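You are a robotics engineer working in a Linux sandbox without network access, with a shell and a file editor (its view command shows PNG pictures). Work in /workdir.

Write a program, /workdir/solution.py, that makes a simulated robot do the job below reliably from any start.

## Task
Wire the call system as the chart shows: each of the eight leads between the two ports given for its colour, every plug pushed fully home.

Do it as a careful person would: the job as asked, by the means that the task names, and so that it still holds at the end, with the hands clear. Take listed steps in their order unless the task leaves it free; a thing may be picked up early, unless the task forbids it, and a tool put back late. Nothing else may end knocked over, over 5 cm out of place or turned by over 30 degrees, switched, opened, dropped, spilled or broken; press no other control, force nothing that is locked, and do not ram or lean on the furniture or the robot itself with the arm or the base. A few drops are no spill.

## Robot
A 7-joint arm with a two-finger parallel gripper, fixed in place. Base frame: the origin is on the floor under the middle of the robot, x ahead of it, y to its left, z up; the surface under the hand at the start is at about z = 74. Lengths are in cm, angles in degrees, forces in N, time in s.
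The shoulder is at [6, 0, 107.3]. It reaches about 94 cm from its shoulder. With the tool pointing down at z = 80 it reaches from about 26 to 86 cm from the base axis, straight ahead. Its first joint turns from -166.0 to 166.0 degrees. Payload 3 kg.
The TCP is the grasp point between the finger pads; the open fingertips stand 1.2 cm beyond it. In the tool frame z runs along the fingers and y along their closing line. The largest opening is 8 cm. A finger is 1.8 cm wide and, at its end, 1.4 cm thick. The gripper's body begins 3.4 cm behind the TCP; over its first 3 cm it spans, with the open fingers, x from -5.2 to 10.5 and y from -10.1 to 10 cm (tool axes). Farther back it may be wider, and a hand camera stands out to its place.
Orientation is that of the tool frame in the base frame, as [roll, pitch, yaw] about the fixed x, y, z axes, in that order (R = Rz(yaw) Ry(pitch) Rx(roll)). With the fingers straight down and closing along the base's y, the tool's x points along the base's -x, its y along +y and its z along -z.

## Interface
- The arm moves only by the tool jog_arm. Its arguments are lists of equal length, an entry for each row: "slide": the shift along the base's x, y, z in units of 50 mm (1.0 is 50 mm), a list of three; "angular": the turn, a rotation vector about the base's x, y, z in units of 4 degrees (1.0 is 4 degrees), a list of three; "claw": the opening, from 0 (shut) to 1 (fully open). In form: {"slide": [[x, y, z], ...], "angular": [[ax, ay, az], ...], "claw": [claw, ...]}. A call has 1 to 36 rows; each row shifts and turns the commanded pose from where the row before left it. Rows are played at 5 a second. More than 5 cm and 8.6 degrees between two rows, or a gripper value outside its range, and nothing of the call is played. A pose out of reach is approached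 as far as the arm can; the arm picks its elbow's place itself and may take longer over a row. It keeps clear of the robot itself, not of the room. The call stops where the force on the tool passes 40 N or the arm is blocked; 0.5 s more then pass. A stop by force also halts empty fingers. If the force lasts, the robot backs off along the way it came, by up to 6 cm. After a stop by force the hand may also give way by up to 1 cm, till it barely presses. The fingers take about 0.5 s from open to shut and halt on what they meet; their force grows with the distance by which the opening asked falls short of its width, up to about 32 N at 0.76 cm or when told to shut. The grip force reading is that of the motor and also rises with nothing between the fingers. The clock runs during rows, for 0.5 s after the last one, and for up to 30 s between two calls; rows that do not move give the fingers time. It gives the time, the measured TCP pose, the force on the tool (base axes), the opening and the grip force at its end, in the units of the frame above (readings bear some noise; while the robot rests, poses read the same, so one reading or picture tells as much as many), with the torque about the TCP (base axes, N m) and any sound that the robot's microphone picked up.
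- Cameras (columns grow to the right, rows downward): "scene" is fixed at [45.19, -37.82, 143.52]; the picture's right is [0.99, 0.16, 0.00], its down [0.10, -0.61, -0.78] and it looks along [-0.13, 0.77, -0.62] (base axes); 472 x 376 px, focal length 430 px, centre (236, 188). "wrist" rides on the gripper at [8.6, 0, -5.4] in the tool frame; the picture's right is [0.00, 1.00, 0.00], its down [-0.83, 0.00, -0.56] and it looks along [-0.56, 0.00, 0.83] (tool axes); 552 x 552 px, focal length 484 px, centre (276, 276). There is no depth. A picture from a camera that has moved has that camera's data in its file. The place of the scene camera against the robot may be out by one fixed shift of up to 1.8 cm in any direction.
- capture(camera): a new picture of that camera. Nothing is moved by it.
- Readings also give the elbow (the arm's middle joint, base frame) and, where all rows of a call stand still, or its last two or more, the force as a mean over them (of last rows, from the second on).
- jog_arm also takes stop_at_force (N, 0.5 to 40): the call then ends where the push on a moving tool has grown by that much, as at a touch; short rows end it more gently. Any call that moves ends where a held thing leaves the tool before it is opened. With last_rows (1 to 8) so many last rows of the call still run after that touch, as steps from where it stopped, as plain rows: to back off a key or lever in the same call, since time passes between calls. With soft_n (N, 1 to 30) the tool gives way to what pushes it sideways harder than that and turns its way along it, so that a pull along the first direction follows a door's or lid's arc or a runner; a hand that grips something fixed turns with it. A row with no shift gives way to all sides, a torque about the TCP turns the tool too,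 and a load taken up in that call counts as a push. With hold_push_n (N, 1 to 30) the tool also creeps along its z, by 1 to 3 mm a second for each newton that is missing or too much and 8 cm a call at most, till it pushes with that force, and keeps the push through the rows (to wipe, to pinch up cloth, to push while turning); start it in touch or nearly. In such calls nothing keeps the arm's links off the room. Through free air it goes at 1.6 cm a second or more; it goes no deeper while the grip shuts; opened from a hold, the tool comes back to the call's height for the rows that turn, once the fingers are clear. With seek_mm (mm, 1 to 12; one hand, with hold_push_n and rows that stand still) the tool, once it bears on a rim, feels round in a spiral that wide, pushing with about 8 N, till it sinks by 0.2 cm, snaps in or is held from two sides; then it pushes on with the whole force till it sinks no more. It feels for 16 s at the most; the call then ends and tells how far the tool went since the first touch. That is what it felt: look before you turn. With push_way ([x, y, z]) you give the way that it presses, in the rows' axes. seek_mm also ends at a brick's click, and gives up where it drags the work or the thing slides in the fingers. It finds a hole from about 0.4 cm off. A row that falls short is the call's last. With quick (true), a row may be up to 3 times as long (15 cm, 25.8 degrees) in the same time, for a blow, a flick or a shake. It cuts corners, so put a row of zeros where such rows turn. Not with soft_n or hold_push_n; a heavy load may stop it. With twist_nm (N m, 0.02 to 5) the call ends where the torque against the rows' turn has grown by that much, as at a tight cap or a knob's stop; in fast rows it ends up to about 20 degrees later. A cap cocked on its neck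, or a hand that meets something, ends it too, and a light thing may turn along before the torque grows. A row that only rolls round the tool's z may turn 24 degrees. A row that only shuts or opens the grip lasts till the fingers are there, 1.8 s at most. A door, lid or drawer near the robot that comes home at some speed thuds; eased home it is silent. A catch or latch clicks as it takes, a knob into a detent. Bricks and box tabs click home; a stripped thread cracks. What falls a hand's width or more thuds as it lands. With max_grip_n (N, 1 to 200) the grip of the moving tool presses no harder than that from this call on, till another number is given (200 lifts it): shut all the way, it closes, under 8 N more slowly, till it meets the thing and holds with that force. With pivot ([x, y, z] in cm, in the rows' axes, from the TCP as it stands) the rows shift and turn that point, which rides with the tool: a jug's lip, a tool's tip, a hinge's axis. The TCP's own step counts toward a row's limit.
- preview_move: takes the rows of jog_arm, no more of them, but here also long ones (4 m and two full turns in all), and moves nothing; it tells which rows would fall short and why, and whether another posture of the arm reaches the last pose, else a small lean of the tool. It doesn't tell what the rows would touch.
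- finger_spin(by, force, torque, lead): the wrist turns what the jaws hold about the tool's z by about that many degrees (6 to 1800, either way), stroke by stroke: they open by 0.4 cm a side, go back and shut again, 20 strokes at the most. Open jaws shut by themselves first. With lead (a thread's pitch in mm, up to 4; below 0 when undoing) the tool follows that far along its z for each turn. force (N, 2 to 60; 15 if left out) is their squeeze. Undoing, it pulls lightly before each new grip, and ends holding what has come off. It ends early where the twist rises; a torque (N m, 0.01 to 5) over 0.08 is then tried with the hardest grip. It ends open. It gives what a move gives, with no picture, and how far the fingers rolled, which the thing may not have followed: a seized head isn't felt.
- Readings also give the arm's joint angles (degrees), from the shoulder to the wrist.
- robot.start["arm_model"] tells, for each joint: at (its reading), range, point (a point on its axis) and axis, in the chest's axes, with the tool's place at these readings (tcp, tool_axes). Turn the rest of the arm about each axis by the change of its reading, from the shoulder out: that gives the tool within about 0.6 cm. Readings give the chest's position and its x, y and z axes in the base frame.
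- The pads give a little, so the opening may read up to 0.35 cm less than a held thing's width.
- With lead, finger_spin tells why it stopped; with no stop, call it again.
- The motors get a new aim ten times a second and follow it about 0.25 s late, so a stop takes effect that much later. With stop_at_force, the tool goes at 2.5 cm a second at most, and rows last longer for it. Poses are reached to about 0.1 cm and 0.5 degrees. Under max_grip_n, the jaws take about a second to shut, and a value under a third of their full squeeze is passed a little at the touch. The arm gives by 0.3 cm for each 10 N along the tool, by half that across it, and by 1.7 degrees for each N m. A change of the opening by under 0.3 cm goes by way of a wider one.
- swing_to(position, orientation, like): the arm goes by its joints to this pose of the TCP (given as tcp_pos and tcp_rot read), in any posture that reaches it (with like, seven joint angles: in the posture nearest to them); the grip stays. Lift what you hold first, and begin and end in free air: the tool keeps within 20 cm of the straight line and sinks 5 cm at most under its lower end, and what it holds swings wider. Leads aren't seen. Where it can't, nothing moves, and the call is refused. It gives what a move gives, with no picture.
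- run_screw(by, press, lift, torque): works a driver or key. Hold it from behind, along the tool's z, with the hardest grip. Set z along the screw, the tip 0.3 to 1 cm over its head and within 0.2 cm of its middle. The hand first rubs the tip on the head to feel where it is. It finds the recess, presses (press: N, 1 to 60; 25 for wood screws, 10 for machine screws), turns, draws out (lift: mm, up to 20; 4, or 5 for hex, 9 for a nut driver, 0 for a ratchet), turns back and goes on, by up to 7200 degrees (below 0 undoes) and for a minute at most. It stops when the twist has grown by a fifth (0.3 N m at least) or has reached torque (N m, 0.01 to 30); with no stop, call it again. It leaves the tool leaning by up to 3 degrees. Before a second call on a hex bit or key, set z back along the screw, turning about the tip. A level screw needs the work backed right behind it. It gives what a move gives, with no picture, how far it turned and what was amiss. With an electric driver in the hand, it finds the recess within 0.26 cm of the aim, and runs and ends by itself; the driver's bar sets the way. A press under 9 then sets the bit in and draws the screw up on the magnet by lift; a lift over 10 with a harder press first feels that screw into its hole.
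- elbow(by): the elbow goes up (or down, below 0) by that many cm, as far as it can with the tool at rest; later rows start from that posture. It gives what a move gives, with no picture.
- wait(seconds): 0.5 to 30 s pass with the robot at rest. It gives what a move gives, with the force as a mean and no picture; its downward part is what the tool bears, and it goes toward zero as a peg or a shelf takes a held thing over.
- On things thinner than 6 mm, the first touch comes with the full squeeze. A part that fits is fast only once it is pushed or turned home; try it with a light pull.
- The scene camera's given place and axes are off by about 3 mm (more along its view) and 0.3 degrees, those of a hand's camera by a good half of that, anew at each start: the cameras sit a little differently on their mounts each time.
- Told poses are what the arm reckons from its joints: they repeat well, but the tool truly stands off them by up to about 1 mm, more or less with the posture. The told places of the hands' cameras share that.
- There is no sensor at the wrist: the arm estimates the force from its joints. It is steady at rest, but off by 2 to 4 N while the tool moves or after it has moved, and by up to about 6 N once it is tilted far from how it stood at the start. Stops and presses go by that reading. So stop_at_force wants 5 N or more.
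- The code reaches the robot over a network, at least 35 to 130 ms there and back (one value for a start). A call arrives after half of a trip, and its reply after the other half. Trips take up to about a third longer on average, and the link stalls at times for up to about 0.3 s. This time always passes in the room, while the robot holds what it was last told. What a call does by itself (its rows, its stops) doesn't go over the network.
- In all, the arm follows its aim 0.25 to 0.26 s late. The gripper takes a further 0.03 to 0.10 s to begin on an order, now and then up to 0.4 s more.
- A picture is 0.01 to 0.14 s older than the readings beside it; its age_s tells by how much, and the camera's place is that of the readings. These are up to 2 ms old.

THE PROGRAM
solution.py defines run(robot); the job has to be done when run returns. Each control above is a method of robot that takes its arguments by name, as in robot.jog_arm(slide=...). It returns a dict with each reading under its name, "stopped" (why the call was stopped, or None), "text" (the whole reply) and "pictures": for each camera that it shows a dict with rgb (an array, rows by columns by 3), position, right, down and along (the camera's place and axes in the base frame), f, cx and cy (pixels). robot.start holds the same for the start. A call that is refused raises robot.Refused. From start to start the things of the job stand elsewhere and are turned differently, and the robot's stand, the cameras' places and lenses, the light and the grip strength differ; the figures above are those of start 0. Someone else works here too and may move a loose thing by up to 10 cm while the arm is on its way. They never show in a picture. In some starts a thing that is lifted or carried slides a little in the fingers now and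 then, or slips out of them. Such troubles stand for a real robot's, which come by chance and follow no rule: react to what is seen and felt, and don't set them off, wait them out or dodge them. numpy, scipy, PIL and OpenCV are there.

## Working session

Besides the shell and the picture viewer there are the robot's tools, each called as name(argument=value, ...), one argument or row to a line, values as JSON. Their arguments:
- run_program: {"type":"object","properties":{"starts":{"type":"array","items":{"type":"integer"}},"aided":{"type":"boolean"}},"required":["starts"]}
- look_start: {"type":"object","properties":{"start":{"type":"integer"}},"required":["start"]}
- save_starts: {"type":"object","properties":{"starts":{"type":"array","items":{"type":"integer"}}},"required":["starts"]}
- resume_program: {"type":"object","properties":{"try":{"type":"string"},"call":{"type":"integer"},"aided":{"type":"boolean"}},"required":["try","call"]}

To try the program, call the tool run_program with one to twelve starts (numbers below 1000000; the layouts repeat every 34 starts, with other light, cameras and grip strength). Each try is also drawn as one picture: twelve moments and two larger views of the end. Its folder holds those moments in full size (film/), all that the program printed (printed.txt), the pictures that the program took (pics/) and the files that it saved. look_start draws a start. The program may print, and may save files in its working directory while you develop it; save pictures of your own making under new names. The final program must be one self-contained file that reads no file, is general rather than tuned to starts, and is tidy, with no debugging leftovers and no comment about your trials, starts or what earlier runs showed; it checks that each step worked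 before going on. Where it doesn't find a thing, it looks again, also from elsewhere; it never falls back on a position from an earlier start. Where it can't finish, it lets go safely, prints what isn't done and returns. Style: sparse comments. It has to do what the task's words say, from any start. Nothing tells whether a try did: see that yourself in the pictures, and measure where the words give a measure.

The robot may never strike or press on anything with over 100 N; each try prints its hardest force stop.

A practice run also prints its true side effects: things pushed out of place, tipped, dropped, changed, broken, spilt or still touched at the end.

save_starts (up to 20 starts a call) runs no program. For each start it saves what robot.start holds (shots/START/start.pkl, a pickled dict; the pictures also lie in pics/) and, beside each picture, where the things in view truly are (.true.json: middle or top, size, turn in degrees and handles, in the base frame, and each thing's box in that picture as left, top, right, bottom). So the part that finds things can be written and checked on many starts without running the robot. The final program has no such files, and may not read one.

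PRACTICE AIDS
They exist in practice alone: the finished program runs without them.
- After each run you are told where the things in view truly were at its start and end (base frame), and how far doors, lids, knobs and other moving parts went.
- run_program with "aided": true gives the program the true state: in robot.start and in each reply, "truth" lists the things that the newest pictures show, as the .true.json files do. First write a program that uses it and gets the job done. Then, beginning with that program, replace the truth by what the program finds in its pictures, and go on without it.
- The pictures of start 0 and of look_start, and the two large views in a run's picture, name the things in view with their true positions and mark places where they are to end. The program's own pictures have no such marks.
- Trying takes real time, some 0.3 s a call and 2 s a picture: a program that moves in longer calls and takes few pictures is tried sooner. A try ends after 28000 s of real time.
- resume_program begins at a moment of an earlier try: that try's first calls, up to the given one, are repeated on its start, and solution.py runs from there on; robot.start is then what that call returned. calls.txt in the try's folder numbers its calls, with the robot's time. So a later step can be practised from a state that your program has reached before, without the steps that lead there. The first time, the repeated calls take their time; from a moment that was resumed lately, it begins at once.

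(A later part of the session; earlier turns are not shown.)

```bash
cd /workdir && ls && cat build.py && python3 build.py final fin.py && wc -l fin.py && sed -n 1,420p fin.py
```

```text
ba.py
ba2.py
build.py
cal.pkl
coarse.py
exp.py
exp_lift.py
exp_press.py
fin.py
geo.py
keep_dev.py
lib0.py
lr.py
mkexp.py
mont.py
obs.pkl
obs2.pkl
pics
plugs.pkl
ports.py
rough.pkl
runs
seq.py
shots
sl.py
sol.py
solution.py
src
src_v1
src_v2
src_v3
src_v4
src_v5
st1.py
st2.py
start0
t1.py
t10.py
t11.py
t12.py
t13.py
t14.py
t15.py
t16.py
t17.py
t18.py
t19.py
t2.py
t20.py
t21.py
t22.py
t23.py
t24.py
t25.py
t26.py
t3.py
t4.py
t5.py
t6.py
t7.py
t8.py
t9.py
v
vg.py
import sys,glob,re
dev = len(sys.argv)<2 or sys.argv[1]!='final'
out = sys.argv[2] if len(sys.argv)>2 else 'solution.py'
txt=''.join(open(f).read() for f in sorted(glob.glob('/workdir/src/p*.py')))
if dev: txt+=open('/workdir/src/dev.py').read()
else: txt=''.join(l for l in txt.splitlines(True) if '#DBG' not in l).rstrip()+'\n'
open('/workdir/'+out,'w').write(txt)
1334 fin.py
"""Wires the call system: finds the rack, then picks up each plug and pushes it into its port.

Rack frame (cm): origin on the table under the middle of the port face, x into the rack, y to the left, z up.
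"""
from collections import namedtuple
from functools import cache, partial
from itertools import combinations, islice, permutations, product

import cv2
import numpy as np
from scipy.ndimage import map_coordinates, median_filter
from scipy.optimize import least_squares
from scipy.spatial.transform import Rotation

TABLE, TABLE_FRONT, TABLE_END = 74.0, -34.0, 55.0
# y from, y to, depth, height
UNITS = [(33.0, 42.5, 8, 6.2), (15.9, 29.6, 10, 7.0), (-9.8, 12.7, 11, 7.4), (-26.6, -13.0, 9, 6.0),
         (-42.5, -28.9, 10, 7.0)]
PORT_Z = 3.47
PORTS = {
    'sender SOUND': ('jack', 40.0), 'sender VIDEO': ('hdmi', 35.5),
    'sound SCREEN': ('jack', 27.0), 'sound LINE': ('jack', 22.8), 'sound USB': ('usb', 18.6),
    'computer VIDEO': ('hdmi', 10.1), 'computer USB': ('usb', 5.8), 'computer SOUND': ('jack', 1.5),
    'computer NET': ('net', -2.8), 'computer POWER': ('dc', -7.1),
    'hub NET 1': ('net', -15.6), 'hub NET 2': ('net', -19.8), 'hub POWER': ('dc', -24.0),
    'power OUT 1': ('dc', -31.5), 'power OUT 2': ('dc', -35.7), 'power NET': ('net', -39.9),
}
CHART = {
    'white': ('sound USB', 'computer USB'), 'pink': ('sender SOUND', 'sound SCREEN'),
    'purple': ('sender VIDEO', 'computer VIDEO'), 'green': ('sound LINE', 'computer SOUND'),
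    'red': ('computer POWER', 'power OUT 1'), 'blue': ('computer NET', 'hub NET 1'),
    'orange': ('hub POWER', 'power OUT 2'), 'yellow': ('hub NET 2', 'power NET'),
}
# Size of the plug's body, length of its metal tip, and the outline of the port (height 0: round).
Kind = namedtuple('Kind', 'length width height tip outline')
KINDS = {
    'jack': Kind(2.8, 1.11, 1.11, 1.4, (0.58, 0)), 'dc': Kind(2.8, 1.11, 1.11, 1.0, (0.76, 0)),
    'usb': Kind(2.8, 1.6, 1.2, 0.9, (1.42, 0.68)), 'hdmi': Kind(2.8, 1.96, 1.2, 0.9, (1.62, 0.66)),
    'net': Kind(2.8, 1.58, 1.2, 1.3, (1.4, 1.0)),
}
BOOT, CABLE = 1.2, 38.0
# Hue and saturation, with the table taken as grey.
HUES = {'pink': (-24, 0.14), 'purple': (265, 0.22), 'green': (122, 0.24), 'red': (2, 0.48),
        'blue': (222, 0.35), 'orange': (25, 0.40), 'yellow': (50, 0.35)}
COLOURS = list(CHART)
CAMERA_AT, CAMERA_ALONG = (8.6, 0, -5.4), (-0.5621, 0, 0.8271)
UP = np.array([0.0, 0.0, 1.0])


def turn(yaw, pitch=0.0, roll=0.0):
    """Rotation in degrees; a positive pitch raises the x axis."""
    return Rotation.from_euler('xyz', [roll, -pitch, yaw], degrees=True).as_matrix()


def wrap(angle):
    return (angle + 180) % 360 - 180


def blur(image, sigma):
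    return cv2.GaussianBlur(image, (0, 0), sigma)


def ramp(value, low, high):
    return np.clip((value - low) / (high - low), 0, 1)


def kind_of(colour):
    return KINDS[PORTS[CHART[colour][0]][0]]


class Frame:
    """The rack frame within the base frame."""

    def __init__(self, x, y, yaw, z=TABLE):
        self.origin, self.yaw, self.axes = np.array([x, y, z], float), yaw, turn(yaw)

    def to_base(self, point):
        return self.origin + self.axes @ point

    def from_base(self, point):
        return (np.asarray(point, float) - self.origin) @ self.axes


BASE = Frame(0, 0, 0, 0)


class View:
    """A picture with its camera placed in a frame; mount is the camera's error (shift, turn)."""

    def __init__(self, picture, frame=BASE, mount=np.zeros(6)):
        axes = np.array([picture['right'], picture['down'], picture['along']], float).T
        self.pos = frame.from_base(np.array(picture['position']) + axes @ mount[:3])
        self.axes = frame.axes.T @ axes @ Rotation.from_rotvec(mount[3:], degrees=True).as_matrix()
        self.f, self.centre = picture['f'], np.array([picture['cx'], picture['cy']]) - 0.5
        self.rgb = picture['rgb']

    def depth(self, points):
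        return (points - self.pos) @ self.axes[:, 2]

    def project(self, points):
        local = (points - self.pos) @ self.axes
        return self.centre + self.f * local[..., :2] / np.maximum(local[..., 2:], 0.05)

    def sample(self, image, points, outside=0.0, how=cv2.INTER_LINEAR):
        """The image's values at a 2-D array of points."""
        pixels = self.project(points).astype(np.float32)
        return cv2.remap(image, pixels[..., 0], pixels[..., 1], how, borderValue=(outside,) * 4)


# ---------------------------------------------------------------- finding the rack

def find_rack(pictures):
    """Matches the row of dark units, with the leads before it, to a top view. Gives (score, frame)."""
    x, y = np.meshgrid(*[np.arange(-110.0, 111)] * 2, indexing='ij')
    near = (np.hypot(x, y) > 30) & (np.hypot(x, y) < 75)
    layers = []
    for view in map(View, pictures):
        image = np.log(blur(view.rgb.astype(np.float32), 1.0) + 4)
        low, top = (view.sample(image, np.stack([x, y, 0 * x + TABLE + h], -1), np.nan) for h in (0, 6.5))
        seen = low[near & np.isfinite(low[..., 0])]
        if len(seen) < 50:
            continue
        table = np.median(seen[seen.mean(1) >= np.percentile(seen.mean(1), 70)], 0)
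        low, top = low - table, top - table
        layers.append([2 * ramp(-top.mean(-1), 0.35, 0.75) - 1, ramp(top[..., 2] - top[..., 0], 0.2, 0.5),
                       2 * ramp(-low.mean(-1), 0.35, 0.75) - 1,
                       ramp(np.ptp(low, axis=-1), 0.25, 0.5) * (low.max(-1) > -0.9)])
    if not layers:
        return -9, None
    maps = (np.nansum(layers, 0) / np.maximum(np.isfinite(layers).sum(0), 1)).astype(np.float32)
    grid = np.stack(np.meshgrid(*[np.arange(-52.0, 53)] * 2, indexing='ij'), -1)
    best = (-9, None)
    for yaw in np.arange(-180, 180, 1.5):
        axes = turn(yaw)[:2, :2]
        a, u = np.moveaxis(grid @ axes, -1, 0)

        def box(a0, a1, u0, u1):
            return ramp(np.minimum(a - a0, a1 - a), -0.5, 0.5) * ramp(np.minimum(u - u0, u1 - u), -0.5, 0.5)

        def mean(mask):
            return (mask / mask.sum()).astype(np.float32)

        tops = [box(0, depth, u0, u1) for u0, u1, depth, _ in UNITS]
        fronts = sum(box(0, 3, u0, u1) for u0, u1, _, _ in UNITS)
        kernels = [mean(sum(tops)), mean(tops[3]) - mean(box(0, 10, -45, 45) - tops[3]),
                   mean(fronts) - mean(box(-3, 0, -43, 43)) - 0.5 * mean(box(-22, -3, -43, 43)),
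                   3 * mean(box(-20, -5, -42, 32))]
        score = sum(cv2.filter2D(m, -1, k, borderType=cv2.BORDER_CONSTANT) for m, k in zip(maps, kernels))
        score[(x * axes[0, 0] + y * axes[1, 0] < 30) | (np.hypot(x, y) > 90)] = -9
        at = np.unravel_index(score.argmax(), score.shape)
        if score[at] > best[0]:
            best = (score[at], Frame(x[at], y[at], yaw))
    return best


def find_ports(view, reach):
    """Pixels of the ports' outlines, sought within reach of where the view's frame puts them."""
    grey = np.log(view.rgb.astype(np.float32).mean(2) + 8)
    ridges = np.clip(blur(grey, 0.7) - blur(grey, 2.2), -0.15, 0.15)
    step, half = 0.025, 44
    span = round(reach / step)
    u, z = np.meshgrid(*[np.arange(-half - span, half + span + 1) * step] * 2)
    tu, tz = u[span:-span, span:-span], z[span:-span, span:-span]
    scores = {}
    for name, (kind, y) in PORTS.items():
        col, row = view.project(np.array([0, y, PORT_Z])) / view.rgb.shape[0]
        if not (0.05 < col < 0.95 and 0.05 < row < 0.95) or (row > 0.7 and abs(col - 0.5) > 0.27):
            continue
        w, h = KINDS[kind].outline
        off = np.maximum(abs(tu) - w / 2, abs(tz) - h / 2) if h else np.hypot(tu, tz) - w / 2
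        template = np.exp(-0.5 * (off / 0.045) ** 2) - 0.45 * np.exp(-0.5 * (off / 0.1) ** 2)
        patch = view.sample(ridges, np.stack([0 * u, y + u, PORT_Z + z], -1), how=cv2.INTER_CUBIC)
        scores[name] = cv2.matchTemplate(patch, template.astype(np.float32), cv2.TM_CCOEFF_NORMED)
    if len(scores) < 2:
        return {}
    joint = blur(sum(cv2.dilate(s, np.ones((9, 9))) for s in scores.values()), 2)
    window = np.zeros_like(joint)
    window[np.unravel_index(joint.argmax(), joint.shape)] = 1
    window = np.pad(cv2.dilate(window, np.ones((25, 25)))[1:-1, 1:-1], 1)
    found = {}
    for name, s in scores.items():
        r, c = np.unravel_index((s * window).argmax(), s.shape)
        if s[r, c] * window[r, c] > 0.4:
            dz, du = (i - span + 0.5 * np.clip((p - q) / min(p - 2 * m + q, -1e-6), -1, 1)
                      for i, (p, m, q) in ((r, s[r - 1:r + 2, c]), (c, s[r, c - 1:c + 2])))
            found[name] = view.project(np.array([0, PORTS[name][1] + du * step, PORT_Z + dz * step]))
    return found


def find_pads(pictures):
    """Middle column and top row of the two dark finger pads, from pictures with changing background."""
    grey = blur(np.max([p['rgb'].astype(np.float32).mean(2) for p in pictures], 0), 1.0)
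    first = int(0.68 * len(grey))
    grey = grey[first:]
    dark = np.percentile(grey, 8)
    count, parts, stats, _ = cv2.connectedComponentsWithStats(
        cv2.morphologyEx((grey < 1.7 * dark).astype(np.uint8), cv2.MORPH_OPEN, np.ones((7, 7))))
    pads = []
    for i in range(1, count):
        _, top, width, height, area = stats[i]
        if top > 8 and 55 < width < 110 and 95 < height < 150 and area > 5000:
            edge = np.flatnonzero(parts[top + 6] == i)[8:-8]
            profile = np.median(grey[top - 7:top + 8, edge], 1)
            row = top - 7.5 + ramp(profile, profile[-1], profile[0]).sum()
            pads.append((np.nonzero(parts[top + 10:top + 95] == i)[1].mean(), first + row))
    return np.array(sorted(pads)) if len(pads) == 2 else None


def calibrate(frame, sightings, pads, gap):
    """Fits the rack's frame and the hand camera's mounting error to ports and pads. Gives the misfit too."""
    along = np.array(CAMERA_ALONG)
    on_hand = dict(sightings[0][0], position=CAMERA_AT, right=[0, 1, 0], down=np.cross(along, [0, 1, 0]), along=along)
    middles = np.array([[0.5, side * (gap / 2 + 0.45), 0.3] for side in (-1, 1)])
    edges = np.array([[0.77, side * (gap / 2 + 0.6), 1.2] for side in (-1, 1)])

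    def unpack(p):
        return Frame(*(frame.origin[:2] + p[:2]), frame.yaw + p[2], TABLE + p[3]), p[4:]

    def port_errors(p):
        return np.concatenate([
            View(picture, *unpack(p)).project(np.array([[0, PORTS[name][1], PORT_Z] for name in found]))
            - list(found.values()) for picture, found in sightings])

    def errors(p):
        parts = [port_errors(p).ravel() / 0.4, p[3:] / [0.06, 0.17, 0.17, 0.25, 0.2, 0.2, 0.2]]
        if pads is not None:
            view = View(on_hand, BASE, p[4:])
            parts += [(view.project(middles)[:, 0] - pads[:, 0]) / 0.6, (view.project(edges)[:, 1] - pads[:, 1]) / 0.6]
        return np.concatenate(parts)

    p = least_squares(errors, np.zeros(10), loss='cauchy', f_scale=20).x
    p = least_squares(errors, p, loss='soft_l1').x
    return *unpack(p), np.percentile(np.linalg.norm(port_errors(p), axis=1), 75)


# ---------------------------------------------------------------- seeing the leads

WHITE, EMPTY, HIDDEN, SOLID = COLOURS.index('white'), len(COLOURS), len(COLOURS) + 1, -1


def table_colour(pictures):
    pixels = np.concatenate([p['rgb'][:len(p['rgb']) // 2:4, ::4].reshape(-1, 3) for p in pictures]) + 2.0
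    pixels = pixels[pixels.sum(1) > np.median(pixels.sum(1))]
    return np.median(pixels / pixels.mean(1, keepdims=True), 0)


def box_corners(*spans):
    return np.array(list(product(*spans)), float)


class Sight(View):
    """A view with, for each pixel, its lead (label) and how surely it shows each colour (maps).

    The glossy units count as hidden, but for what lies within the bare parts.
    """

    def __init__(self, picture, frame, mount, table, bare=()):
        super().__init__(picture, frame, mount)
        balanced = (self.rgb / table).astype(np.float32)
        r, g, b = np.moveaxis(blur(balanced, 0.9) + 6, -1, 0)
        light = (r + g + b) / 3
        across, along = (r - (g + b) / 2) / (3 * light), 0.866 * (g - b) / (3 * light)
        hue, saturation = np.degrees(np.arctan2(along, across)), np.hypot(across, along)
        nearest = np.argmin([abs(wrap(hue - h)) for h, _ in HUES.values()], 0)
        self.maps = {colour: ramp(saturation / full, 0.22, 0.55) * (nearest == i) * ramp(-abs(wrap(hue - h)), -26, -16)
                     for i, (colour, (h, full)) in enumerate(HUES.items())}
        hidden = self.cover([box_corners((-0.15 if height > 1 else -0.8, depth), (u0 - 0.2, u1 + 0.2), (0, height))
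                             for u0, u1, depth, height in UNITS + [(-45.5, 45.5, 12, 0.3)]]
                            + [box_corners((x, x + 5), (-TABLE_END - 40, -TABLE_END), (0,)) for x in range(-45, 30, 5)])
        size = len(light)
        hidden[int(0.71 * size):, :int(0.24 * size)] = hidden[int(0.71 * size):, -int(0.24 * size):] = 1
        vivid = cv2.dilate(((sum(self.maps.values()) > 0.15) | (saturation > 0.07)).astype(np.uint8), np.ones((5, 5)))

        # White differs from the table mainly by being a little bluer.
        def background(image, fill):
            small = np.where(vivid | hidden, fill, image)[2::6, 2::6]
            return cv2.resize(blur(median_filter(small, 21, mode='nearest'), 3), image.shape[::-1])

        r, g, b = np.moveaxis(np.log(blur(balanced * (1 - vivid[..., None]), 1.6) + 2), -1, 0)
        blueness = b - (r + g) / 2
        self.light = light / background(light, np.median(light[:size // 2]))
        self.maps['white'] = (ramp(blueness - background(blueness, 0), 0.014, 0.038)
                              * ramp(self.light, 0.55, 0.7) * (1 - vivid))
        stack = np.array([self.maps[colour] for colour in COLOURS])
        self.label = np.where(stack.max(0) > 0.5, stack.argmax(0), EMPTY).astype(np.uint8)
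        self.label[hidden > self.cover(bare)] = HIDDEN

    def cover(self, parts, margin=0):
        """The pixels of these convex parts, each given by its corners."""
        mask = np.zeros(self.rgb.shape[:2], np.uint8)
        for corners in parts:
            if self.depth(corners).max() > 1:
                pixels = self.project(corners).clip(-2e4, 2e4).round().astype(np.int32)
                cv2.fillConvexPoly(mask, cv2.convexHull(pixels), 1)
        return cv2.dilate(mask, np.ones((2 * margin + 1,) * 2))

    def without(self, plugs):
        """The labels with these plugs marked as something in the way."""
        label = self.label.copy()
        for plug in plugs:
            body, boot, tip = plug.outlines()
            label[(self.cover([body, boot, tip], 5) > 0) & (label == COLOURS.index(plug.colour))] = HIDDEN
            label[(self.cover([tip], 8) > 0) & (label == WHITE)] = HIDDEN
        return label

    def evidence(self, colour):
        """How surely each pixel shows the colour, and whether it can tell: other things may be in front."""
        other = (self.label != COLOURS.index(colour)) & (self.label != EMPTY)
        return self.maps[colour].astype(np.float32), 1 - cv2.dilate(other.astype(np.float32), np.ones((5, 5)))


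class Plug:
    """A plug's body: its middle, and its turn in degrees with x toward the tip."""

    def __init__(self, colour, pose, quality=0.0):
        self.colour, self.kind, self.pose, self.quality = colour, kind_of(colour), np.array(pose, float), quality
        self.pos, (self.yaw, self.pitch, self.roll) = self.pose[:3], self.pose[3:]
        self.axes = turn(self.yaw, self.pitch, self.roll)

    def at(self, along):
        return self.pos + along * self.axes[:, 0]

    def outlines(self):
        """Corners of the body, of the boot behind it, and of the tip."""
        length, width, height, tip, outline = self.kind
        angles = np.radians(np.arange(22.5, 360, 45))
        ring = np.stack([np.cos(angles), np.sin(angles)], -1) / np.cos(angles[0])
        section, metal = ring * width / 2, ring * (outline[0] - 0.15) / 2
        if outline[1]:
            section = np.sign(ring) * [width / 2, height / 2] - 0.08 * np.sign(ring) * (abs(ring) < 0.9)
            metal = np.sign(ring) * (np.array(outline) - 0.1) / 2
        end = length / 2
        parts = (((-end, section), (end, section)), ((-end - BOOT, 0.25 * ring), (-end, 0.36 * ring)),
                 ((end, metal), (end + tip, metal)))
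        return [self.pos + np.array([(x, *p) for x, cut in part for p in cut]) @ self.axes.T for part in parts]

    def shell(self, boot=1.0):
        """Small solid balls along its edges, like those of clutter; the boot is taken so many times as long."""
        points = np.concatenate([np.linspace(part[8:], part[8:] + stretch * (part[:8] - part[8:]), 10).reshape(-1, 3)
                                 for part, stretch in zip(self.outlines(), (1, boot, 1))])
        return np.c_[points, np.tile([0.05, SOLID], (len(points), 1))]


def silhouette(view, corners, pixels, softness):
    hull = cv2.convexHull(view.project(corners).astype(np.float32))[:, 0].astype(float)
    edges = np.roll(hull, -1, 0) - hull
    normals = edges[:, ::-1] * [1, -1] / (np.linalg.norm(edges, axis=1, keepdims=True) + 1e-9)
    outside = (normals @ pixels.T - (normals * hull).sum(1, keepdims=True)).max(0)
    return 0.5 - 0.5 * np.tanh(outside / softness)


def fit_plug(sights, guess, spread, twin=None):
    """Fits the plug's silhouette to the sights; spread is how far each part of the pose may leave the guess."""
    plug, upper = guess, guess.outlines()[0][:, 2] > guess.pos[2]
    for fuzz in (0.2, 0.07):
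        patches = []
        for sight in sights:
            scale = sight.f / max(sight.depth(plug.pos), 4)
            region = sight.cover([np.concatenate(plug.outlines()[:2])], int(scale * (0.25 + 2 * fuzz)))
            stride = max(1, int(scale * fuzz))
            rows, cols = (i * stride for i in np.nonzero(region[::stride, ::stride]))
            shown, known = sight.evidence(plug.colour)
            pixels, weight = np.stack([cols, rows], -1).astype(float), known[rows, cols]
            shown = blur(shown, 0.7 * scale * fuzz)[rows, cols]
            if twin:
                weight = weight * (1 - sight.cover(twin.outlines()[:2], int(0.12 * scale))[rows, cols] * (shown > 0.3))
            if len(pixels):
                patches.append((sight, pixels, shown, weight, scale * fuzz, stride / scale))
        if not patches:
            return Plug(plug.colour, plug.pose)

        def models(pose):
            body, boot, tip = Plug(plug.colour, pose).outlines()
            for sight, pixels, shown, _, softness, _ in patches:
                whole, rear = (silhouette(sight, part, pixels, softness) for part in (body, boot))
                if plug.colour == 'white':
                    # Its shaded sides take on the table's tint, and its metal tip may pass for white.
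                    top, metal = (silhouette(sight, part, pixels, softness) for part in (body[upper], tip))
                    whole = np.clip(shown, top, np.maximum(whole, metal))
                yield np.maximum(whole, rear)

        def errors(pose):
            return np.concatenate([(model - shown) * weight * size / 0.07
                                   for model, (_, _, shown, weight, _, size) in zip(models(pose), patches)]
                                  + [(pose - guess.pose) / spread])

        steps = np.array([0.01, 0.01, 0.01, 0.5, 0.5, 1.0])

        def slopes(pose):
            return ((np.array([errors(pose + d) for d in np.diag(steps)]) - errors(pose)) / steps[:, None]).T

        plug = Plug(plug.colour, least_squares(errors, plug.pose, slopes, x_scale=steps, max_nfev=15, ftol=1e-3).x)
    hit = miss = 0
    for model, (_, _, shown, weight, _, size) in zip(models(plug.pose), patches):
        hit += np.sum(model * shown * weight) * size ** 2
        miss += np.sum((model - shown) ** 2 * weight) * size ** 2
    return Plug(plug.colour, plug.pose, hit / (hit + 3 * miss + 0.2 * len(patches)))


def spot_plugs(sights, colour, xs, ys, heights):
    """Likely places of plugs of a colour within the spans xs and ys, best first."""
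    step, (length, width) = 0.2, kind_of(colour)[:2]
    x, y = np.meshgrid(np.arange(xs[0] - 3, xs[1] + 3, step), np.arange(ys[0] - 3, ys[1] + 3, step), indexing='ij')
    grid = np.stack(np.meshgrid(*[np.arange(-15, 16) * step] * 2, indexing='ij'), -1)
    images = [np.dstack([(2 * shown - 1) * known, 1.0 * (s.label != HIDDEN)]).astype(np.float32)
              for s in sights for shown, known in [s.evidence(colour)]]
    best, poses = np.full(x.shape, -9.0), np.zeros(x.shape + (2,))
    for z in heights:
        total = sum(s.sample(image, np.stack([x, y, 0 * x + z], -1)) for s, image in zip(sights, images))
        top = total[..., 0] / np.maximum(total[..., 1], 1)
        for yaw in range(-180, 180, 15) if top.max() > 0.5 else ():
            a, u = np.moveaxis(grid @ turn(yaw)[:2, :2], -1, 0)
            beyond, behind = abs(a) - length / 2, a < 0
            shape = ((1.0, (beyond < -0.1) & (abs(u) < width / 2 - 0.1)),
                     (0.35, behind & (beyond > 0.3) & (beyond < 1.5) & (abs(u) < 0.22)),
                     (-0.25, ~behind & (beyond > 1.0) & (beyond < 1.6) & (abs(u) < 0.5)))
            for side in (u, -u):
                zones = shape + ((-0.25, (beyond < 0) & (abs(side - width / 2 - 0.6) < 0.25)),
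                                 (-0.2, behind & (abs(beyond - 1.0) < 0.4) & (abs(abs(u) - 0.9) < 0.2)))
                score = cv2.filter2D(top, -1, sum(w * zone / zone.sum() for w, zone in zones)) - 0.03 * z
```

```bash
cd /workdir && sed -n 420,860p fin.py
```

```text
                score = cv2.filter2D(top, -1, sum(w * zone / zone.sum() for w, zone in zones)) - 0.03 * z
                poses[score > best] = z, yaw
                best = np.maximum(best, score)
    best[(x < xs[0]) | (x > xs[1]) | (y < ys[0]) | (y > ys[1])] = -9
    found = []
    while best.max() > 0.9 and len(found) < 4:
        at = np.unravel_index(best.argmax(), best.shape)
        found.append(Plug(colour, [x[at], y[at], *poses[at], 0, 0], best[at]))
        local = (np.stack([x, y, 0 * x + found[-1].pos[2]], -1) - found[-1].pos) @ found[-1].axes
        best[(abs(local[..., 0]) < 2.2) & (abs(local[..., 1]) < width - 0.25)] = -9
    return found


def trace(sights, plug, length):
    """Follows the cable from a plug's boot. Gives points half a cm apart, and how well each is seen (-1 to 1)."""
    images = []
    for sight in sights:
        own = sight.label == COLOURS.index(plug.colour)
        depth, gap = (cv2.distanceTransform(m.astype(np.uint8), cv2.DIST_L2, 5) for m in (own, sight.label == EMPTY))
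        images.append(np.dstack([depth + own - gap, sight.label != HIDDEN]).astype(np.float32))
    bends = np.array(list(product(np.arange(-32, 33, 8), np.arange(-16, 17, 8))), float)
    paths = np.r_[plug.at(-plug.kind.length / 2 - BOOT), 1][None, None]
    headings, scores = np.array([[plug.yaw + 180, -plug.pitch]]), np.zeros(1)
    for _ in range(int(2 * length)):
        headings = headings[:, None] + bends
        yaw, pitch = np.radians(np.moveaxis(headings, -1, 0))
        ahead = np.stack([np.cos(yaw) * np.cos(pitch), np.sin(yaw) * np.cos(pitch), np.sin(pitch)], -1)
        points = paths[:, -1:, :3] + 0.5 * ahead
        headings[points[..., 2] < 0.2, 1] = 0
        points[..., 2] = np.maximum(points[..., 2], 0.2)
        values = [(np.clip(found[..., 0] * s.depth(points) / s.f / 0.2, -1, 1), found[..., 1])
                  for s, image in zip(sights, images) for found in [s.sample(image, points)]]
        total, views = np.sum(values, 0)
        seen = total / np.maximum(views, min(2, len(sights)))
        scores = (scores[:, None] + seen - (bends ** 2).sum(1) / 40 ** 2 - 0.02 * points[..., 2]).ravel()
        order = np.argsort(-scores)[:1500]
        states = np.c_[points.reshape(-1, 3)[order] / 0.12, headings.reshape(-1, 2)[order] / 12].round()
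        keep = order[np.sort(np.unique(states, axis=0, return_index=True)[1])[:150]]
        paths = np.concatenate([paths[keep // len(bends)], np.dstack([points, seen]).reshape(-1, 1, 4)[keep]], 1)
        headings, scores = headings.reshape(-1, 2)[keep], scores[keep]
    return paths[0, :, :3], paths[0, :, 3]


def find_plugs(sights, colour, xs, ys, heights):
    """The plugs of a colour within the spans xs and ys, best first."""
    spread = np.array([1, 1, 0.3, 30, 8, 8] if len(sights) > 1 else [1, 1, 0.1, 30, 3, 5])

    def settle(spot, twin=None):
        best = None
        for yaw, roll in ((0, 0), (180, 0), (0, 90))[:2 + bool(spot.kind.outline[1] and len(sights) > 1)]:
            plug = fit_plug(sights, Plug(colour, spot.pose + [0, 0, 0, yaw, 0, roll]), spread, twin)
            sunk = max(plug.kind.height / 2 - 0.2 - plug.pos[2], 0)
            plug.quality += 0.15 * (trace(sights, plug, 2.5)[1][1:].mean() - 0.8) - roll / 3000 - 0.3 * sunk
            best = plug if best is None or plug.quality > best.quality else best
            if best.quality > 0.74:
                break
        return best

    spots = spot_plugs(sights, colour, xs, ys, heights)
    plugs = []
    for i, spot in enumerate(spots):
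        twins = [p for p in plugs + spots[i + 1:2] if np.linalg.norm(p.pos - spot.pos) < spot.kind.width + 2]
        plug = settle(spot, twins[0] if twins else None)
        if plug.quality > 0.45 and all(np.linalg.norm(plug.pos - p.pos) > 0.8 * plug.kind.height for p in plugs):
            plugs.append(plug)
    return sorted(plugs, key=lambda p: -p.quality)[:2]


def plugs_round(sights, colour, middle, reach):
    (x, y, _), heights = middle, [0.6, 1.2, 1.8, 2.5, 3.3]
    return find_plugs(sights, colour, (x - reach, min(x + reach, -0.5)), (y - reach, y + reach), heights)


def clutter(sights, middle, plugs):
    """Balls that fill the leads round a place, these plugs left out: rows of x, y, z, radius and colour."""
    step = 0.125
    flat = np.arange(-6.5, 6.5, step)
    points = np.stack(np.meshgrid(middle[0] + flat, middle[1] + flat, np.arange(0.2, 6, step), indexing='ij'), -1)
    points = points.reshape(-1, 3)
    points = points[points[:, 0] < 0]
    labels, radii = np.zeros((0, len(points)), np.uint8), np.zeros((0, len(points)))
    for sight in sights:
        label = sight.without(plugs)
        label[(cv2.dilate((label == WHITE).astype(np.uint8), np.ones((5, 5))) > 0) & (label == EMPTY)] = WHITE
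        label = np.pad(label, 1, constant_values=HIDDEN)
        inside = sum(cv2.distanceTransform((label == i).astype(np.uint8), cv2.DIST_L2, 5) for i in range(EMPTY))
        cols, rows = (sight.project(points) + 1.5).clip(0, len(label) - 1).astype(int).T
        labels = np.r_[labels, [label[rows, cols]]]
        radii = np.r_[radii, [inside[rows, cols] * sight.depth(points) / sight.f]]
        keep = labels[-1] != EMPTY
        points, labels, radii = points[keep], labels[:, keep], radii[:, keep]
    balls = []
    for i in range(EMPTY):
        radius = np.where(labels == i, radii, 9).min(0)
        keep = ((labels == i).sum(0) >= 2) & (radius > 0.11)
        balls.append(np.c_[points[keep], np.minimum(radius[keep], 0.55), np.full(keep.sum(), i)])
    return np.concatenate(balls)


# ---------------------------------------------------------------- the arm and its hand

FLIP = np.diag([-1.0, 1.0, -1.0])
FINGERTIP, PAD, FINGER = 1.2, 0.9, 1.4
FLANGE, WRIST_OFFSET, STRETCH = 21.0, 8.8, 71.9
# A hand pose has its axes x ahead (away from the camera), y along the closing line and z up the fingers.
Pose = namedtuple('Pose', 'pos axes')


def angles(axes):
    """Yaw and lean of a hand."""
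    return np.degrees([np.arctan2(axes[1, 0], axes[0, 0]), np.arcsin(axes[2, 0])])


def shifted(pose, shift=(0, 0, 0), back=0.0):
    """The pose moved by a shift, and drawn back along its fingers."""
    return Pose(pose.pos + shift + back * pose.axes[:, 2], pose.axes)


class Arm:
    def __init__(self, robot):
        self.robot, self.reply, self.frame = robot, robot.start, BASE
        self.shoulder = np.array(robot.start['chest position']) + robot.start['arm_model']['point'][0]
        self.wrist_range = robot.start['arm_model']['range'][-1]
        self.gap, self.offsets, self.sounds = robot.start['finger_gap'], [], set()
        self.take_stock()

    def told(self):
        return Pose(np.array(self.reply['tcp_pos'], float),
                    Rotation.from_euler('xyz', self.reply['tcp_rot'], degrees=True).as_matrix() @ FLIP)

    def take_stock(self):
        self.aim = self.told()

    def offset(self):
        """How far the TCP, as the hand camera's place gives it, stands off its reading."""
        return np.mean(self.offsets, 0) if self.offsets else np.zeros(3)

    def aim_in_frame(self):
        return self.pose(self.aim)

    def pose(self, told=None):
        pos, axes = told or self.told()
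        return Pose(self.frame.from_base(pos + self.offset()), self.frame.axes.T @ axes)

    def wrist(self, pose):
        """The wrist seen from the shoulder: how far out, how far up the fingers, and its twist."""
        axes = self.frame.axes @ pose.axes
        x, y, z = (self.frame.to_base(pose.pos) - self.shoulder + FLANGE * axes[:, 2]) @ axes
        return np.hypot(x, y) - WRIST_OFFSET, z, np.degrees(np.arctan2(y, x))

    def reaches(self, pose, margin=1.5):
        out, up, twist = self.wrist(pose)
        return (14 < np.hypot(out, up) < STRETCH - margin and abs(twist) < 135
                and self.wrist_range[0] + 10 < twist < self.wrist_range[1] - 10)

    def cramp(self, pose):
        """By how many cm a pose is too near the robot for a plain posture of the arm."""
        out, up, _ = self.wrist(pose)
        return max(23 - np.hypot(out, up), 0) + 0.7 * max(-up - out, 0)

    def call(self, control, **arguments):
        reply = control(**arguments)
        self.sounds |= {sound for sound in ('snap', 'pop') if sound in str(reply.get('heard'))}
        return reply

    def jog(self, rows, **options):
        self.reply = self.call(self.robot.jog_arm, slide=[(r[:3] / 5).tolist() for r in rows],
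                               angular=[(r[3:] / 4).tolist() for r in rows],
                               claw=[float(min(self.gap / 8, 1))] * len(rows), **options)
        return not self.reply['stopped'] and 'out of reach' not in self.reply['text']

    def move(self, *poses, gap=None, step=3.5, rest=0, **options):
        """Goes through the poses at step cm a row. False if it was stopped on the way."""
        self.gap = self.gap if gap is None else gap
        rows = []
        for pose in poses:
            pos, axes = self.frame.to_base(pose.pos) - self.offset(), self.frame.axes @ pose.axes
            change = np.r_[pos - self.aim.pos, Rotation.from_matrix(axes @ self.aim.axes.T).as_rotvec(degrees=True)]
            count = int(max(np.linalg.norm(change[:3]) / step, np.linalg.norm(change[3:]) / 7)) + 1
            rows += [change / count] * count
            self.aim = Pose(pos, axes)
        rows += [np.zeros(6)] * rest
        done = all(self.jog(rows[i:i + 36], **options) for i in range(0, len(rows), 36))
        if not done or rest > 1:
            self.take_stock()
        return done

    def feel(self, *poses, force=12, step=0.5, **options):
        """Moves slowly, and stops at a touch or a tug."""
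        return self.move(*poses, step=step, stop_at_force=force, **options)

    def contorted(self):
        return max(abs(self.reply['joint angles'][i]) for i in (2, 4)) > 75

    def straighten(self, pose=None):
        """Raises the elbow, or swings to a pose in the arm's plain posture."""
        try:
            if pose is None:
                self.reply = self.call(self.robot.elbow, by=20)
            else:
                pos, axes = self.frame.to_base(pose.pos), self.frame.axes @ pose.axes
                like = [np.degrees(np.arctan2(*(pos - self.shoulder)[1::-1])), 0, 0, 120, 0, 60, self.wrist(pose)[2]]
                orientation = Rotation.from_matrix(axes @ FLIP).as_euler('xyz', degrees=True)
                self.reply = self.call(self.robot.swing_to, position=pos.tolist(), orientation=orientation.tolist(),
                                       like=[float(a) for a in like])
        except self.robot.Refused:
            return
        self.take_stock()

    def heard(self, sound):
        """Whether that sound was heard since it was last asked for."""
        heard, self.sounds = sound in self.sounds, self.sounds - {sound}
        return heard

    def grip(self, gap, force=200):
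        """Opens or shuts the fingers where they are, and gives the opening reached."""
        self.gap = gap
        self.jog([np.zeros(6)] * 2, max_grip_n=force)
        return self.reply['finger_gap']

    def photo(self, settled=False):
        reply = self.call(self.robot.capture, camera='wrist')
        picture = reply['pictures']['wrist']
        if settled:
            pos, axes = self.told()
            self.offsets.append(np.array(picture['position']) - pos - axes @ FLIP @ CAMERA_AT)
        return picture


def underside(gap):
    """Points on the lower side of the hand: body, the box ahead of it, camera and fingers."""
    def patch(xs, ys, z):
        return [(x, y, z) for x in np.linspace(*xs, 3) for y in np.linspace(*ys, int((ys[1] - ys[0]) / 1.5) + 2)]

    outer = gap / 2 + FINGER
    return np.array(patch((-2.3, 2.3), (-10.2, 10.2), 3.4) + patch((2.3, 5.4), (-1.7, 1.7), 4.5)
                    + patch((-10.5, -2.3), (-2.5, 2.5), 4.7) + patch((-1, 1), (-outer, outer), -FINGERTIP)
                    + patch((-1.1, 1.1), (-outer - 1.3, outer + 1.3), 2.3))


def lowest(axes):
    """How far the fingertips reach below the TCP."""
    return FINGERTIP * axes[2, 2] + PAD * abs(axes[2, 0])


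def hindrance(pose, gap, balls, swept=np.inf, margin=0.0):
    """Roughly the length of cable in the fingers' way; what is above the height swept gets pushed aside."""
    x, y, z = ((balls[:, :3] - pose.pos) @ pose.axes).T
    radius, y = balls[:, 3] + margin, abs(y)
    level = ramp(z + radius + FINGERTIP, 0.0, 0.25) * ramp(PAD + radius - abs(x), -0.2, 0.1)
    outer = gap / 2 + FINGER + 0.7 * np.clip(z - 0.7, 0, 1.8)
    under = level * ramp(y + radius - gap / 2, -0.15, 0.1) * ramp(outer + radius - y, -0.15, 0.1)
    between = level * ramp(gap / 2 + 0.8 - y, 0, 0.8)
    stays = 1 - 0.92 * ramp(balls[:, 2] - swept, -0.3, 0.1)
    solid = np.where(balls[:, 4] == SOLID, 30, 12 * (balls[:, 3] > 0.33) * stays)
    return np.sum(stays * np.maximum(0.6 * under, 2 * between) + solid * np.maximum(under, between)) / 45


# ---------------------------------------------------------------- choosing a hold

# The shut fingers come down at entry, slide over to hover, open to gap, and sink to pose.
Hold = namedtuple('Hold', 'cost pose gap hover entry detail')
NO_HOLD = Hold(np.inf, *[None] * 5)


class Planner:
    def __init__(self, arm, seated):
        self.arm, self.seated, self.failures = arm, seated, []

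    def allows(self, pose, gap):
        """Whether the hand gets there, and keeps off the units and their plugs on its way down."""
        points = pose.pos + underside(gap) @ pose.axes.T
        x, y, z = np.concatenate([points + back * pose.axes[:, 2] for back in (0, 2.5, 5)]).T
        boxes = [(-0.45, u0 - 1.2, u1 + 1.2, height + 0.3) for u0, u1, _, height in UNITS] + [(-1.3, -47, 47, 0.7)]
        boxes += [(-4.3, PORTS[name][1] - 1.5, PORTS[name][1] + 1.5, PORT_Z + 0.85) for name in self.seated]
        return self.arm.reaches(pose, 1.0) and not any(
            ((x > front) & (y > y0) & (y < y1) & (z < top)).any() for front, y0, y1, top in boxes)

    def way_in(self, hover, balls):
        """The cost and the pose of the best place near hover for the shut fingers to come down."""
        solid, best = balls[balls[:, 4] == SOLID], (np.inf, None)
        cables = balls[(balls[:, 4] != SOLID) & (balls[:, 2] > hover.pos[2] - FINGERTIP - 0.4)]
        for reach, way in [(0, 0), *product(np.arange(0.7, 4.3, 0.7), range(0, 360, 30))]:
            if 0.08 * reach < best[0]:
                shift = reach * turn(way)[:, 0]
                entry = shifted(hover, shift)
                cost = (0.08 * reach + hindrance(entry, 0.3, cables, margin=0.2) + hindrance(entry, 0.3, solid)
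                        + hindrance(shifted(hover, shift / 2), 0.3, solid))
                if cost < best[0] and self.allows(entry, 0.3):
                    best = (cost, entry)
        return best

    def choose(self, options, balls):
        """The best of the options: each has a cost, pose, gap, the height to slide in at, and a detail."""
        rated = []
        for cost, pose, gap, level, detail in options:
            near = balls[np.linalg.norm(balls[:, :2] - pose.pos[:2], axis=1) < gap / 2 + 3.5]
            cost += sum(0.7 * np.exp(-np.sum((pose.pos - place) ** 2)) for place in self.failures)
            cost += 0.1 * (self.arm.cramp(pose) + self.arm.cramp(shifted(pose, back=4.5)))
            rated.append((cost + hindrance(pose, gap, near, level), pose, gap, level, detail))
        allowed = (option for option in sorted(rated, key=lambda option: option[0]) if self.allows(*option[1:3]))
        best = NO_HOLD
        for cost, pose, gap, level, detail in islice(allowed, 25):
            if cost < best.cost:
                hover = shifted(pose, back=(level + lowest(pose.axes) - pose.pos[2]) / pose.axes[2, 2])
                more, entry = self.way_in(hover, balls)
                best = Hold(cost + more, pose, gap, hover, entry, detail) if cost + more < best.cost else best
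        return best

    def grip(self, plug, balls, leans):
        """A hold on a plug's sides. Its detail is the lean that the hand has once the plug is level."""
        kind, options = plug.kind, []
        roll = np.radians(plug.roll if kind.outline[1] else 0)
        width = max(kind.width * abs(np.cos(roll)) + kind.height * abs(np.sin(roll)) - 0.1, kind.width)
        level = plug.outlines()[0][:, 2].max() + 0.15
        skews = (0, 12, -12, 22, -22, 32, -32, np.clip(-wrap(plug.yaw), -32, 32))
        alongs, highs, rooms = (-0.35, 0.05, -0.75, -1.15), (0.28, 0.52, 0.14), (0.5, 0.28, 0.8)
        for lean, skew, along, high, room in product(leans, skews, alongs, highs, rooms):
            bite = kind.height / 2 - high - np.tan(np.radians(lean)) * max(-0.25 - along, 0)
            if -15 < lean + plug.pitch < 23 and (abs(skew) < 25 or along < 0) and (high > 0.2 or bite < 0.3):
                cost = (0.012 * (lean - leans[0]) + (skew / 45) ** 2 + 0.5 * (along + 0.35) ** 2
                        + 0.4 * abs(high - 0.28) + 0.5 * abs(room - 0.5) + 0.3 * np.sin(roll) ** 2
                        + ramp(bite, 0.05, -0.25))
                axes, middle = turn(plug.yaw + skew, lean + plug.pitch), plug.at(along)
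                rise = max(middle[2] - kind.height / 2, 0) + high + lowest(axes) - middle[2]
                slant = np.radians(abs(skew))
                options.append((cost, Pose(middle + axes[:, 2] * rise / axes[2, 2], axes),
                                width / np.cos(slant) + 2 * PAD * np.tan(slant) + 2 * room, level, lean))
        return self.choose(options, balls)

    def pinch(self, plug, line, seen, balls, middle):
        """A hold on a plug's cable near middle. Its detail is the cable's heading and the length up to the plug."""
        apart = (balls[:, None, :3] - line) * [1, 1, 0.45]
        own = np.linalg.norm(apart, axis=2).min(1) < np.where(balls[:, 4] == COLOURS.index(plug.colour), 0.55, 0.15)
        options = []
        for i in range(len(line) - 2):
            doubtful = seen[:i + 3].mean() < 0.5 or seen[max(i - 1, 0):i + 2].min() < 0.3
            if doubtful or np.linalg.norm(line[i] - middle) > 4:
                continue
            stretch = line[max(i - 2, 0):i + 3]
            heading = np.degrees(np.arctan2(*(stretch[0] - stretch[-1])[1::-1]))
            skews = (0, 20, -20, 40, -40, 55, -55, np.clip(-heading, -55, 55))
            levels = sorted({max(line[i, 2] - below, 0.08) for below in (1.4, 0.65)})
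            for flip, skew, tilt, room, level in product((0, 180), skews, (0, 9, 18, -9), (0.5, 0.3), levels):
                cost = (0.035 * i + flip / 500 + (skew / 90) ** 2 + 0.008 * abs(tilt) + 0.5 - room + 0.5 * (1 - seen[i])
                        + 0.6 * (level - levels[0]))
                axes = turn(heading + flip + skew, tilt)
                rise = level + lowest(axes) - line[i, 2]
                pose = Pose(line[i] + axes[:, 2] * rise / axes[2, 2] + axes[:, 0] * tilt / 45, axes)
                gap = 2 * (abs((stretch - pose.pos) @ axes[:, 1]).max() + 0.25 + room)
                options.append((cost, pose, gap, line[i, 2] + 0.7, (heading, plug.kind.length / 2 + BOOT + i / 2)))
        return self.choose(options, np.r_[balls[~own], plug.shell(0)])
# ---------------------------------------------------------------- the job

TRAVEL, CLEAR = 10.0, 21.0
MOST_TRIES = 24
# Something to do with the plug that was seen at guess; blocker is the port to free when such moves lead nowhere.
Move = namedtuple('Move', 'cost action is_tow guess blocker')


class Unfinished(Exception):
    pass


def seat(colour, port):
    return Plug(colour, [-kind_of(colour).length / 2, PORTS[port][1], PORT_Z, 0, 0, 0])


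def best_order(plugs):
    """The order of the leads in which the finished loops come to lie on the fewest loose plugs."""
    colours, t = ['blue', 'yellow', 'orange', 'red', 'pink', 'purple', 'green', 'white'], np.linspace(0, 1, 60)
    harm = 0.1 * np.tri(len(colours))
    for (i, colour), (j, other) in permutations(enumerate(colours), 2):
        a, b = (PORTS[port][1] for port in CHART[colour])
        depth = np.sqrt((CABLE / 2 - 2.3) ** 2 - ((a - b) / 2) ** 2)
        loop = np.c_[-4 - depth * np.sin(np.pi * t) ** 0.9, a + (b - a) * t * t * (3 - 2 * t)]
        for plug in plugs[other]:
            apart = np.linalg.norm(loop - plug.pos[:2], axis=1).min()
            harm[i, j] += ramp(apart, 3.5, 1.5) * (1 + ramp(plug.pos[0], -12, -6))
    orders = np.array(list(permutations(range(len(colours)))))
    totals = sum(harm[first, later] for first, later in combinations(orders.T, 2))
    return [colours[i] for i in orders[totals.argmin()]]


class Job:
    def __init__(self, robot):
        self.robot, self.arm = robot, Arm(robot)
        self.mount, self.table = np.zeros(6), np.ones(3)
        self.seated, self.last_seen, self.wide, self.mirages, self.order = {}, {}, [], [], list(COLOURS)
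        self.planner = Planner(self.arm, self.seated)
        # For each lead: all its tries, its tries and tows since it last got further, and where it was laid down.
        self.tries, self.setbacks, self.tows = (dict.fromkeys(COLOURS, 0) for _ in range(3))
        self.spots = {colour: [] for colour in COLOURS}
        self.lifted, self.pressed, self.askew = set(), [], []

    # -------- looking

    def stand(self, pos, yaw=0.0, tilt=0.0, pivot=None):
        """The pose with the TCP at pos. Where the arm's reach wants another lean, it is turned about the pivot."""
        pivot = np.array(pos if pivot is None else pivot, float)

        def leaning(lean):
            axes = turn(yaw, lean)
            x, y, z = pivot + axes @ turn(yaw, tilt).T @ (pos - pivot)
            pose = Pose(np.array([x, y, max(z, TRAVEL - 0.5)]), axes)
            return abs(lean - tilt) + 10 * self.arm.cramp(pose) + 500 * (not self.arm.reaches(pose)), pose

        return min(map(leaning, [tilt, *range(-22, 31, 2)]), key=lambda rated: rated[0])[1]

    def viewpoint(self, place, camera, yaw, tilt):
        """The pose for a picture of a place with the camera at this point."""
        return self.stand(camera - turn(yaw, tilt) @ FLIP @ CAMERA_AT, yaw, tilt, (np.array(place) + camera) / 2)

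    def straighten(self, swing=False):
        arm = self.arm
        if swing or arm.contorted():
            arm.move(shifted(arm.pose(), max(CLEAR - arm.pose().pos[2], 0) * UP))
            arm.straighten(self.stand([-20, np.clip(arm.pose().pos[1], -35, 35), CLEAR + 6]))
        else:
            arm.straighten()

    def photo_from(self, pose, rest=1, gap=8):
        if not self.arm.move(pose, gap=gap, rest=rest) and self.arm.frame is not BASE:
            self.straighten(swing=True)
            self.arm.move(pose, rest=rest)
        return self.arm.photo(settled=rest > 1)

    def sight(self, picture):
        sight = Sight(picture, self.arm.frame, self.mount, self.table)
        sight.label = sight.without([seat(colour, port) for port, colour in self.seated.items()])
        return sight

    def nearest_first(self, ys):
        return sorted(ys, reverse=bool(self.arm.pose().pos[1] > 0))

    def overview(self, y, x=-17.0):
        return self.photo_from(self.stand([x, y, 23], tilt=-10))

    def survey(self):
        arm = self.arm
        pictures = [self.robot.start['pictures']['scene']]
```

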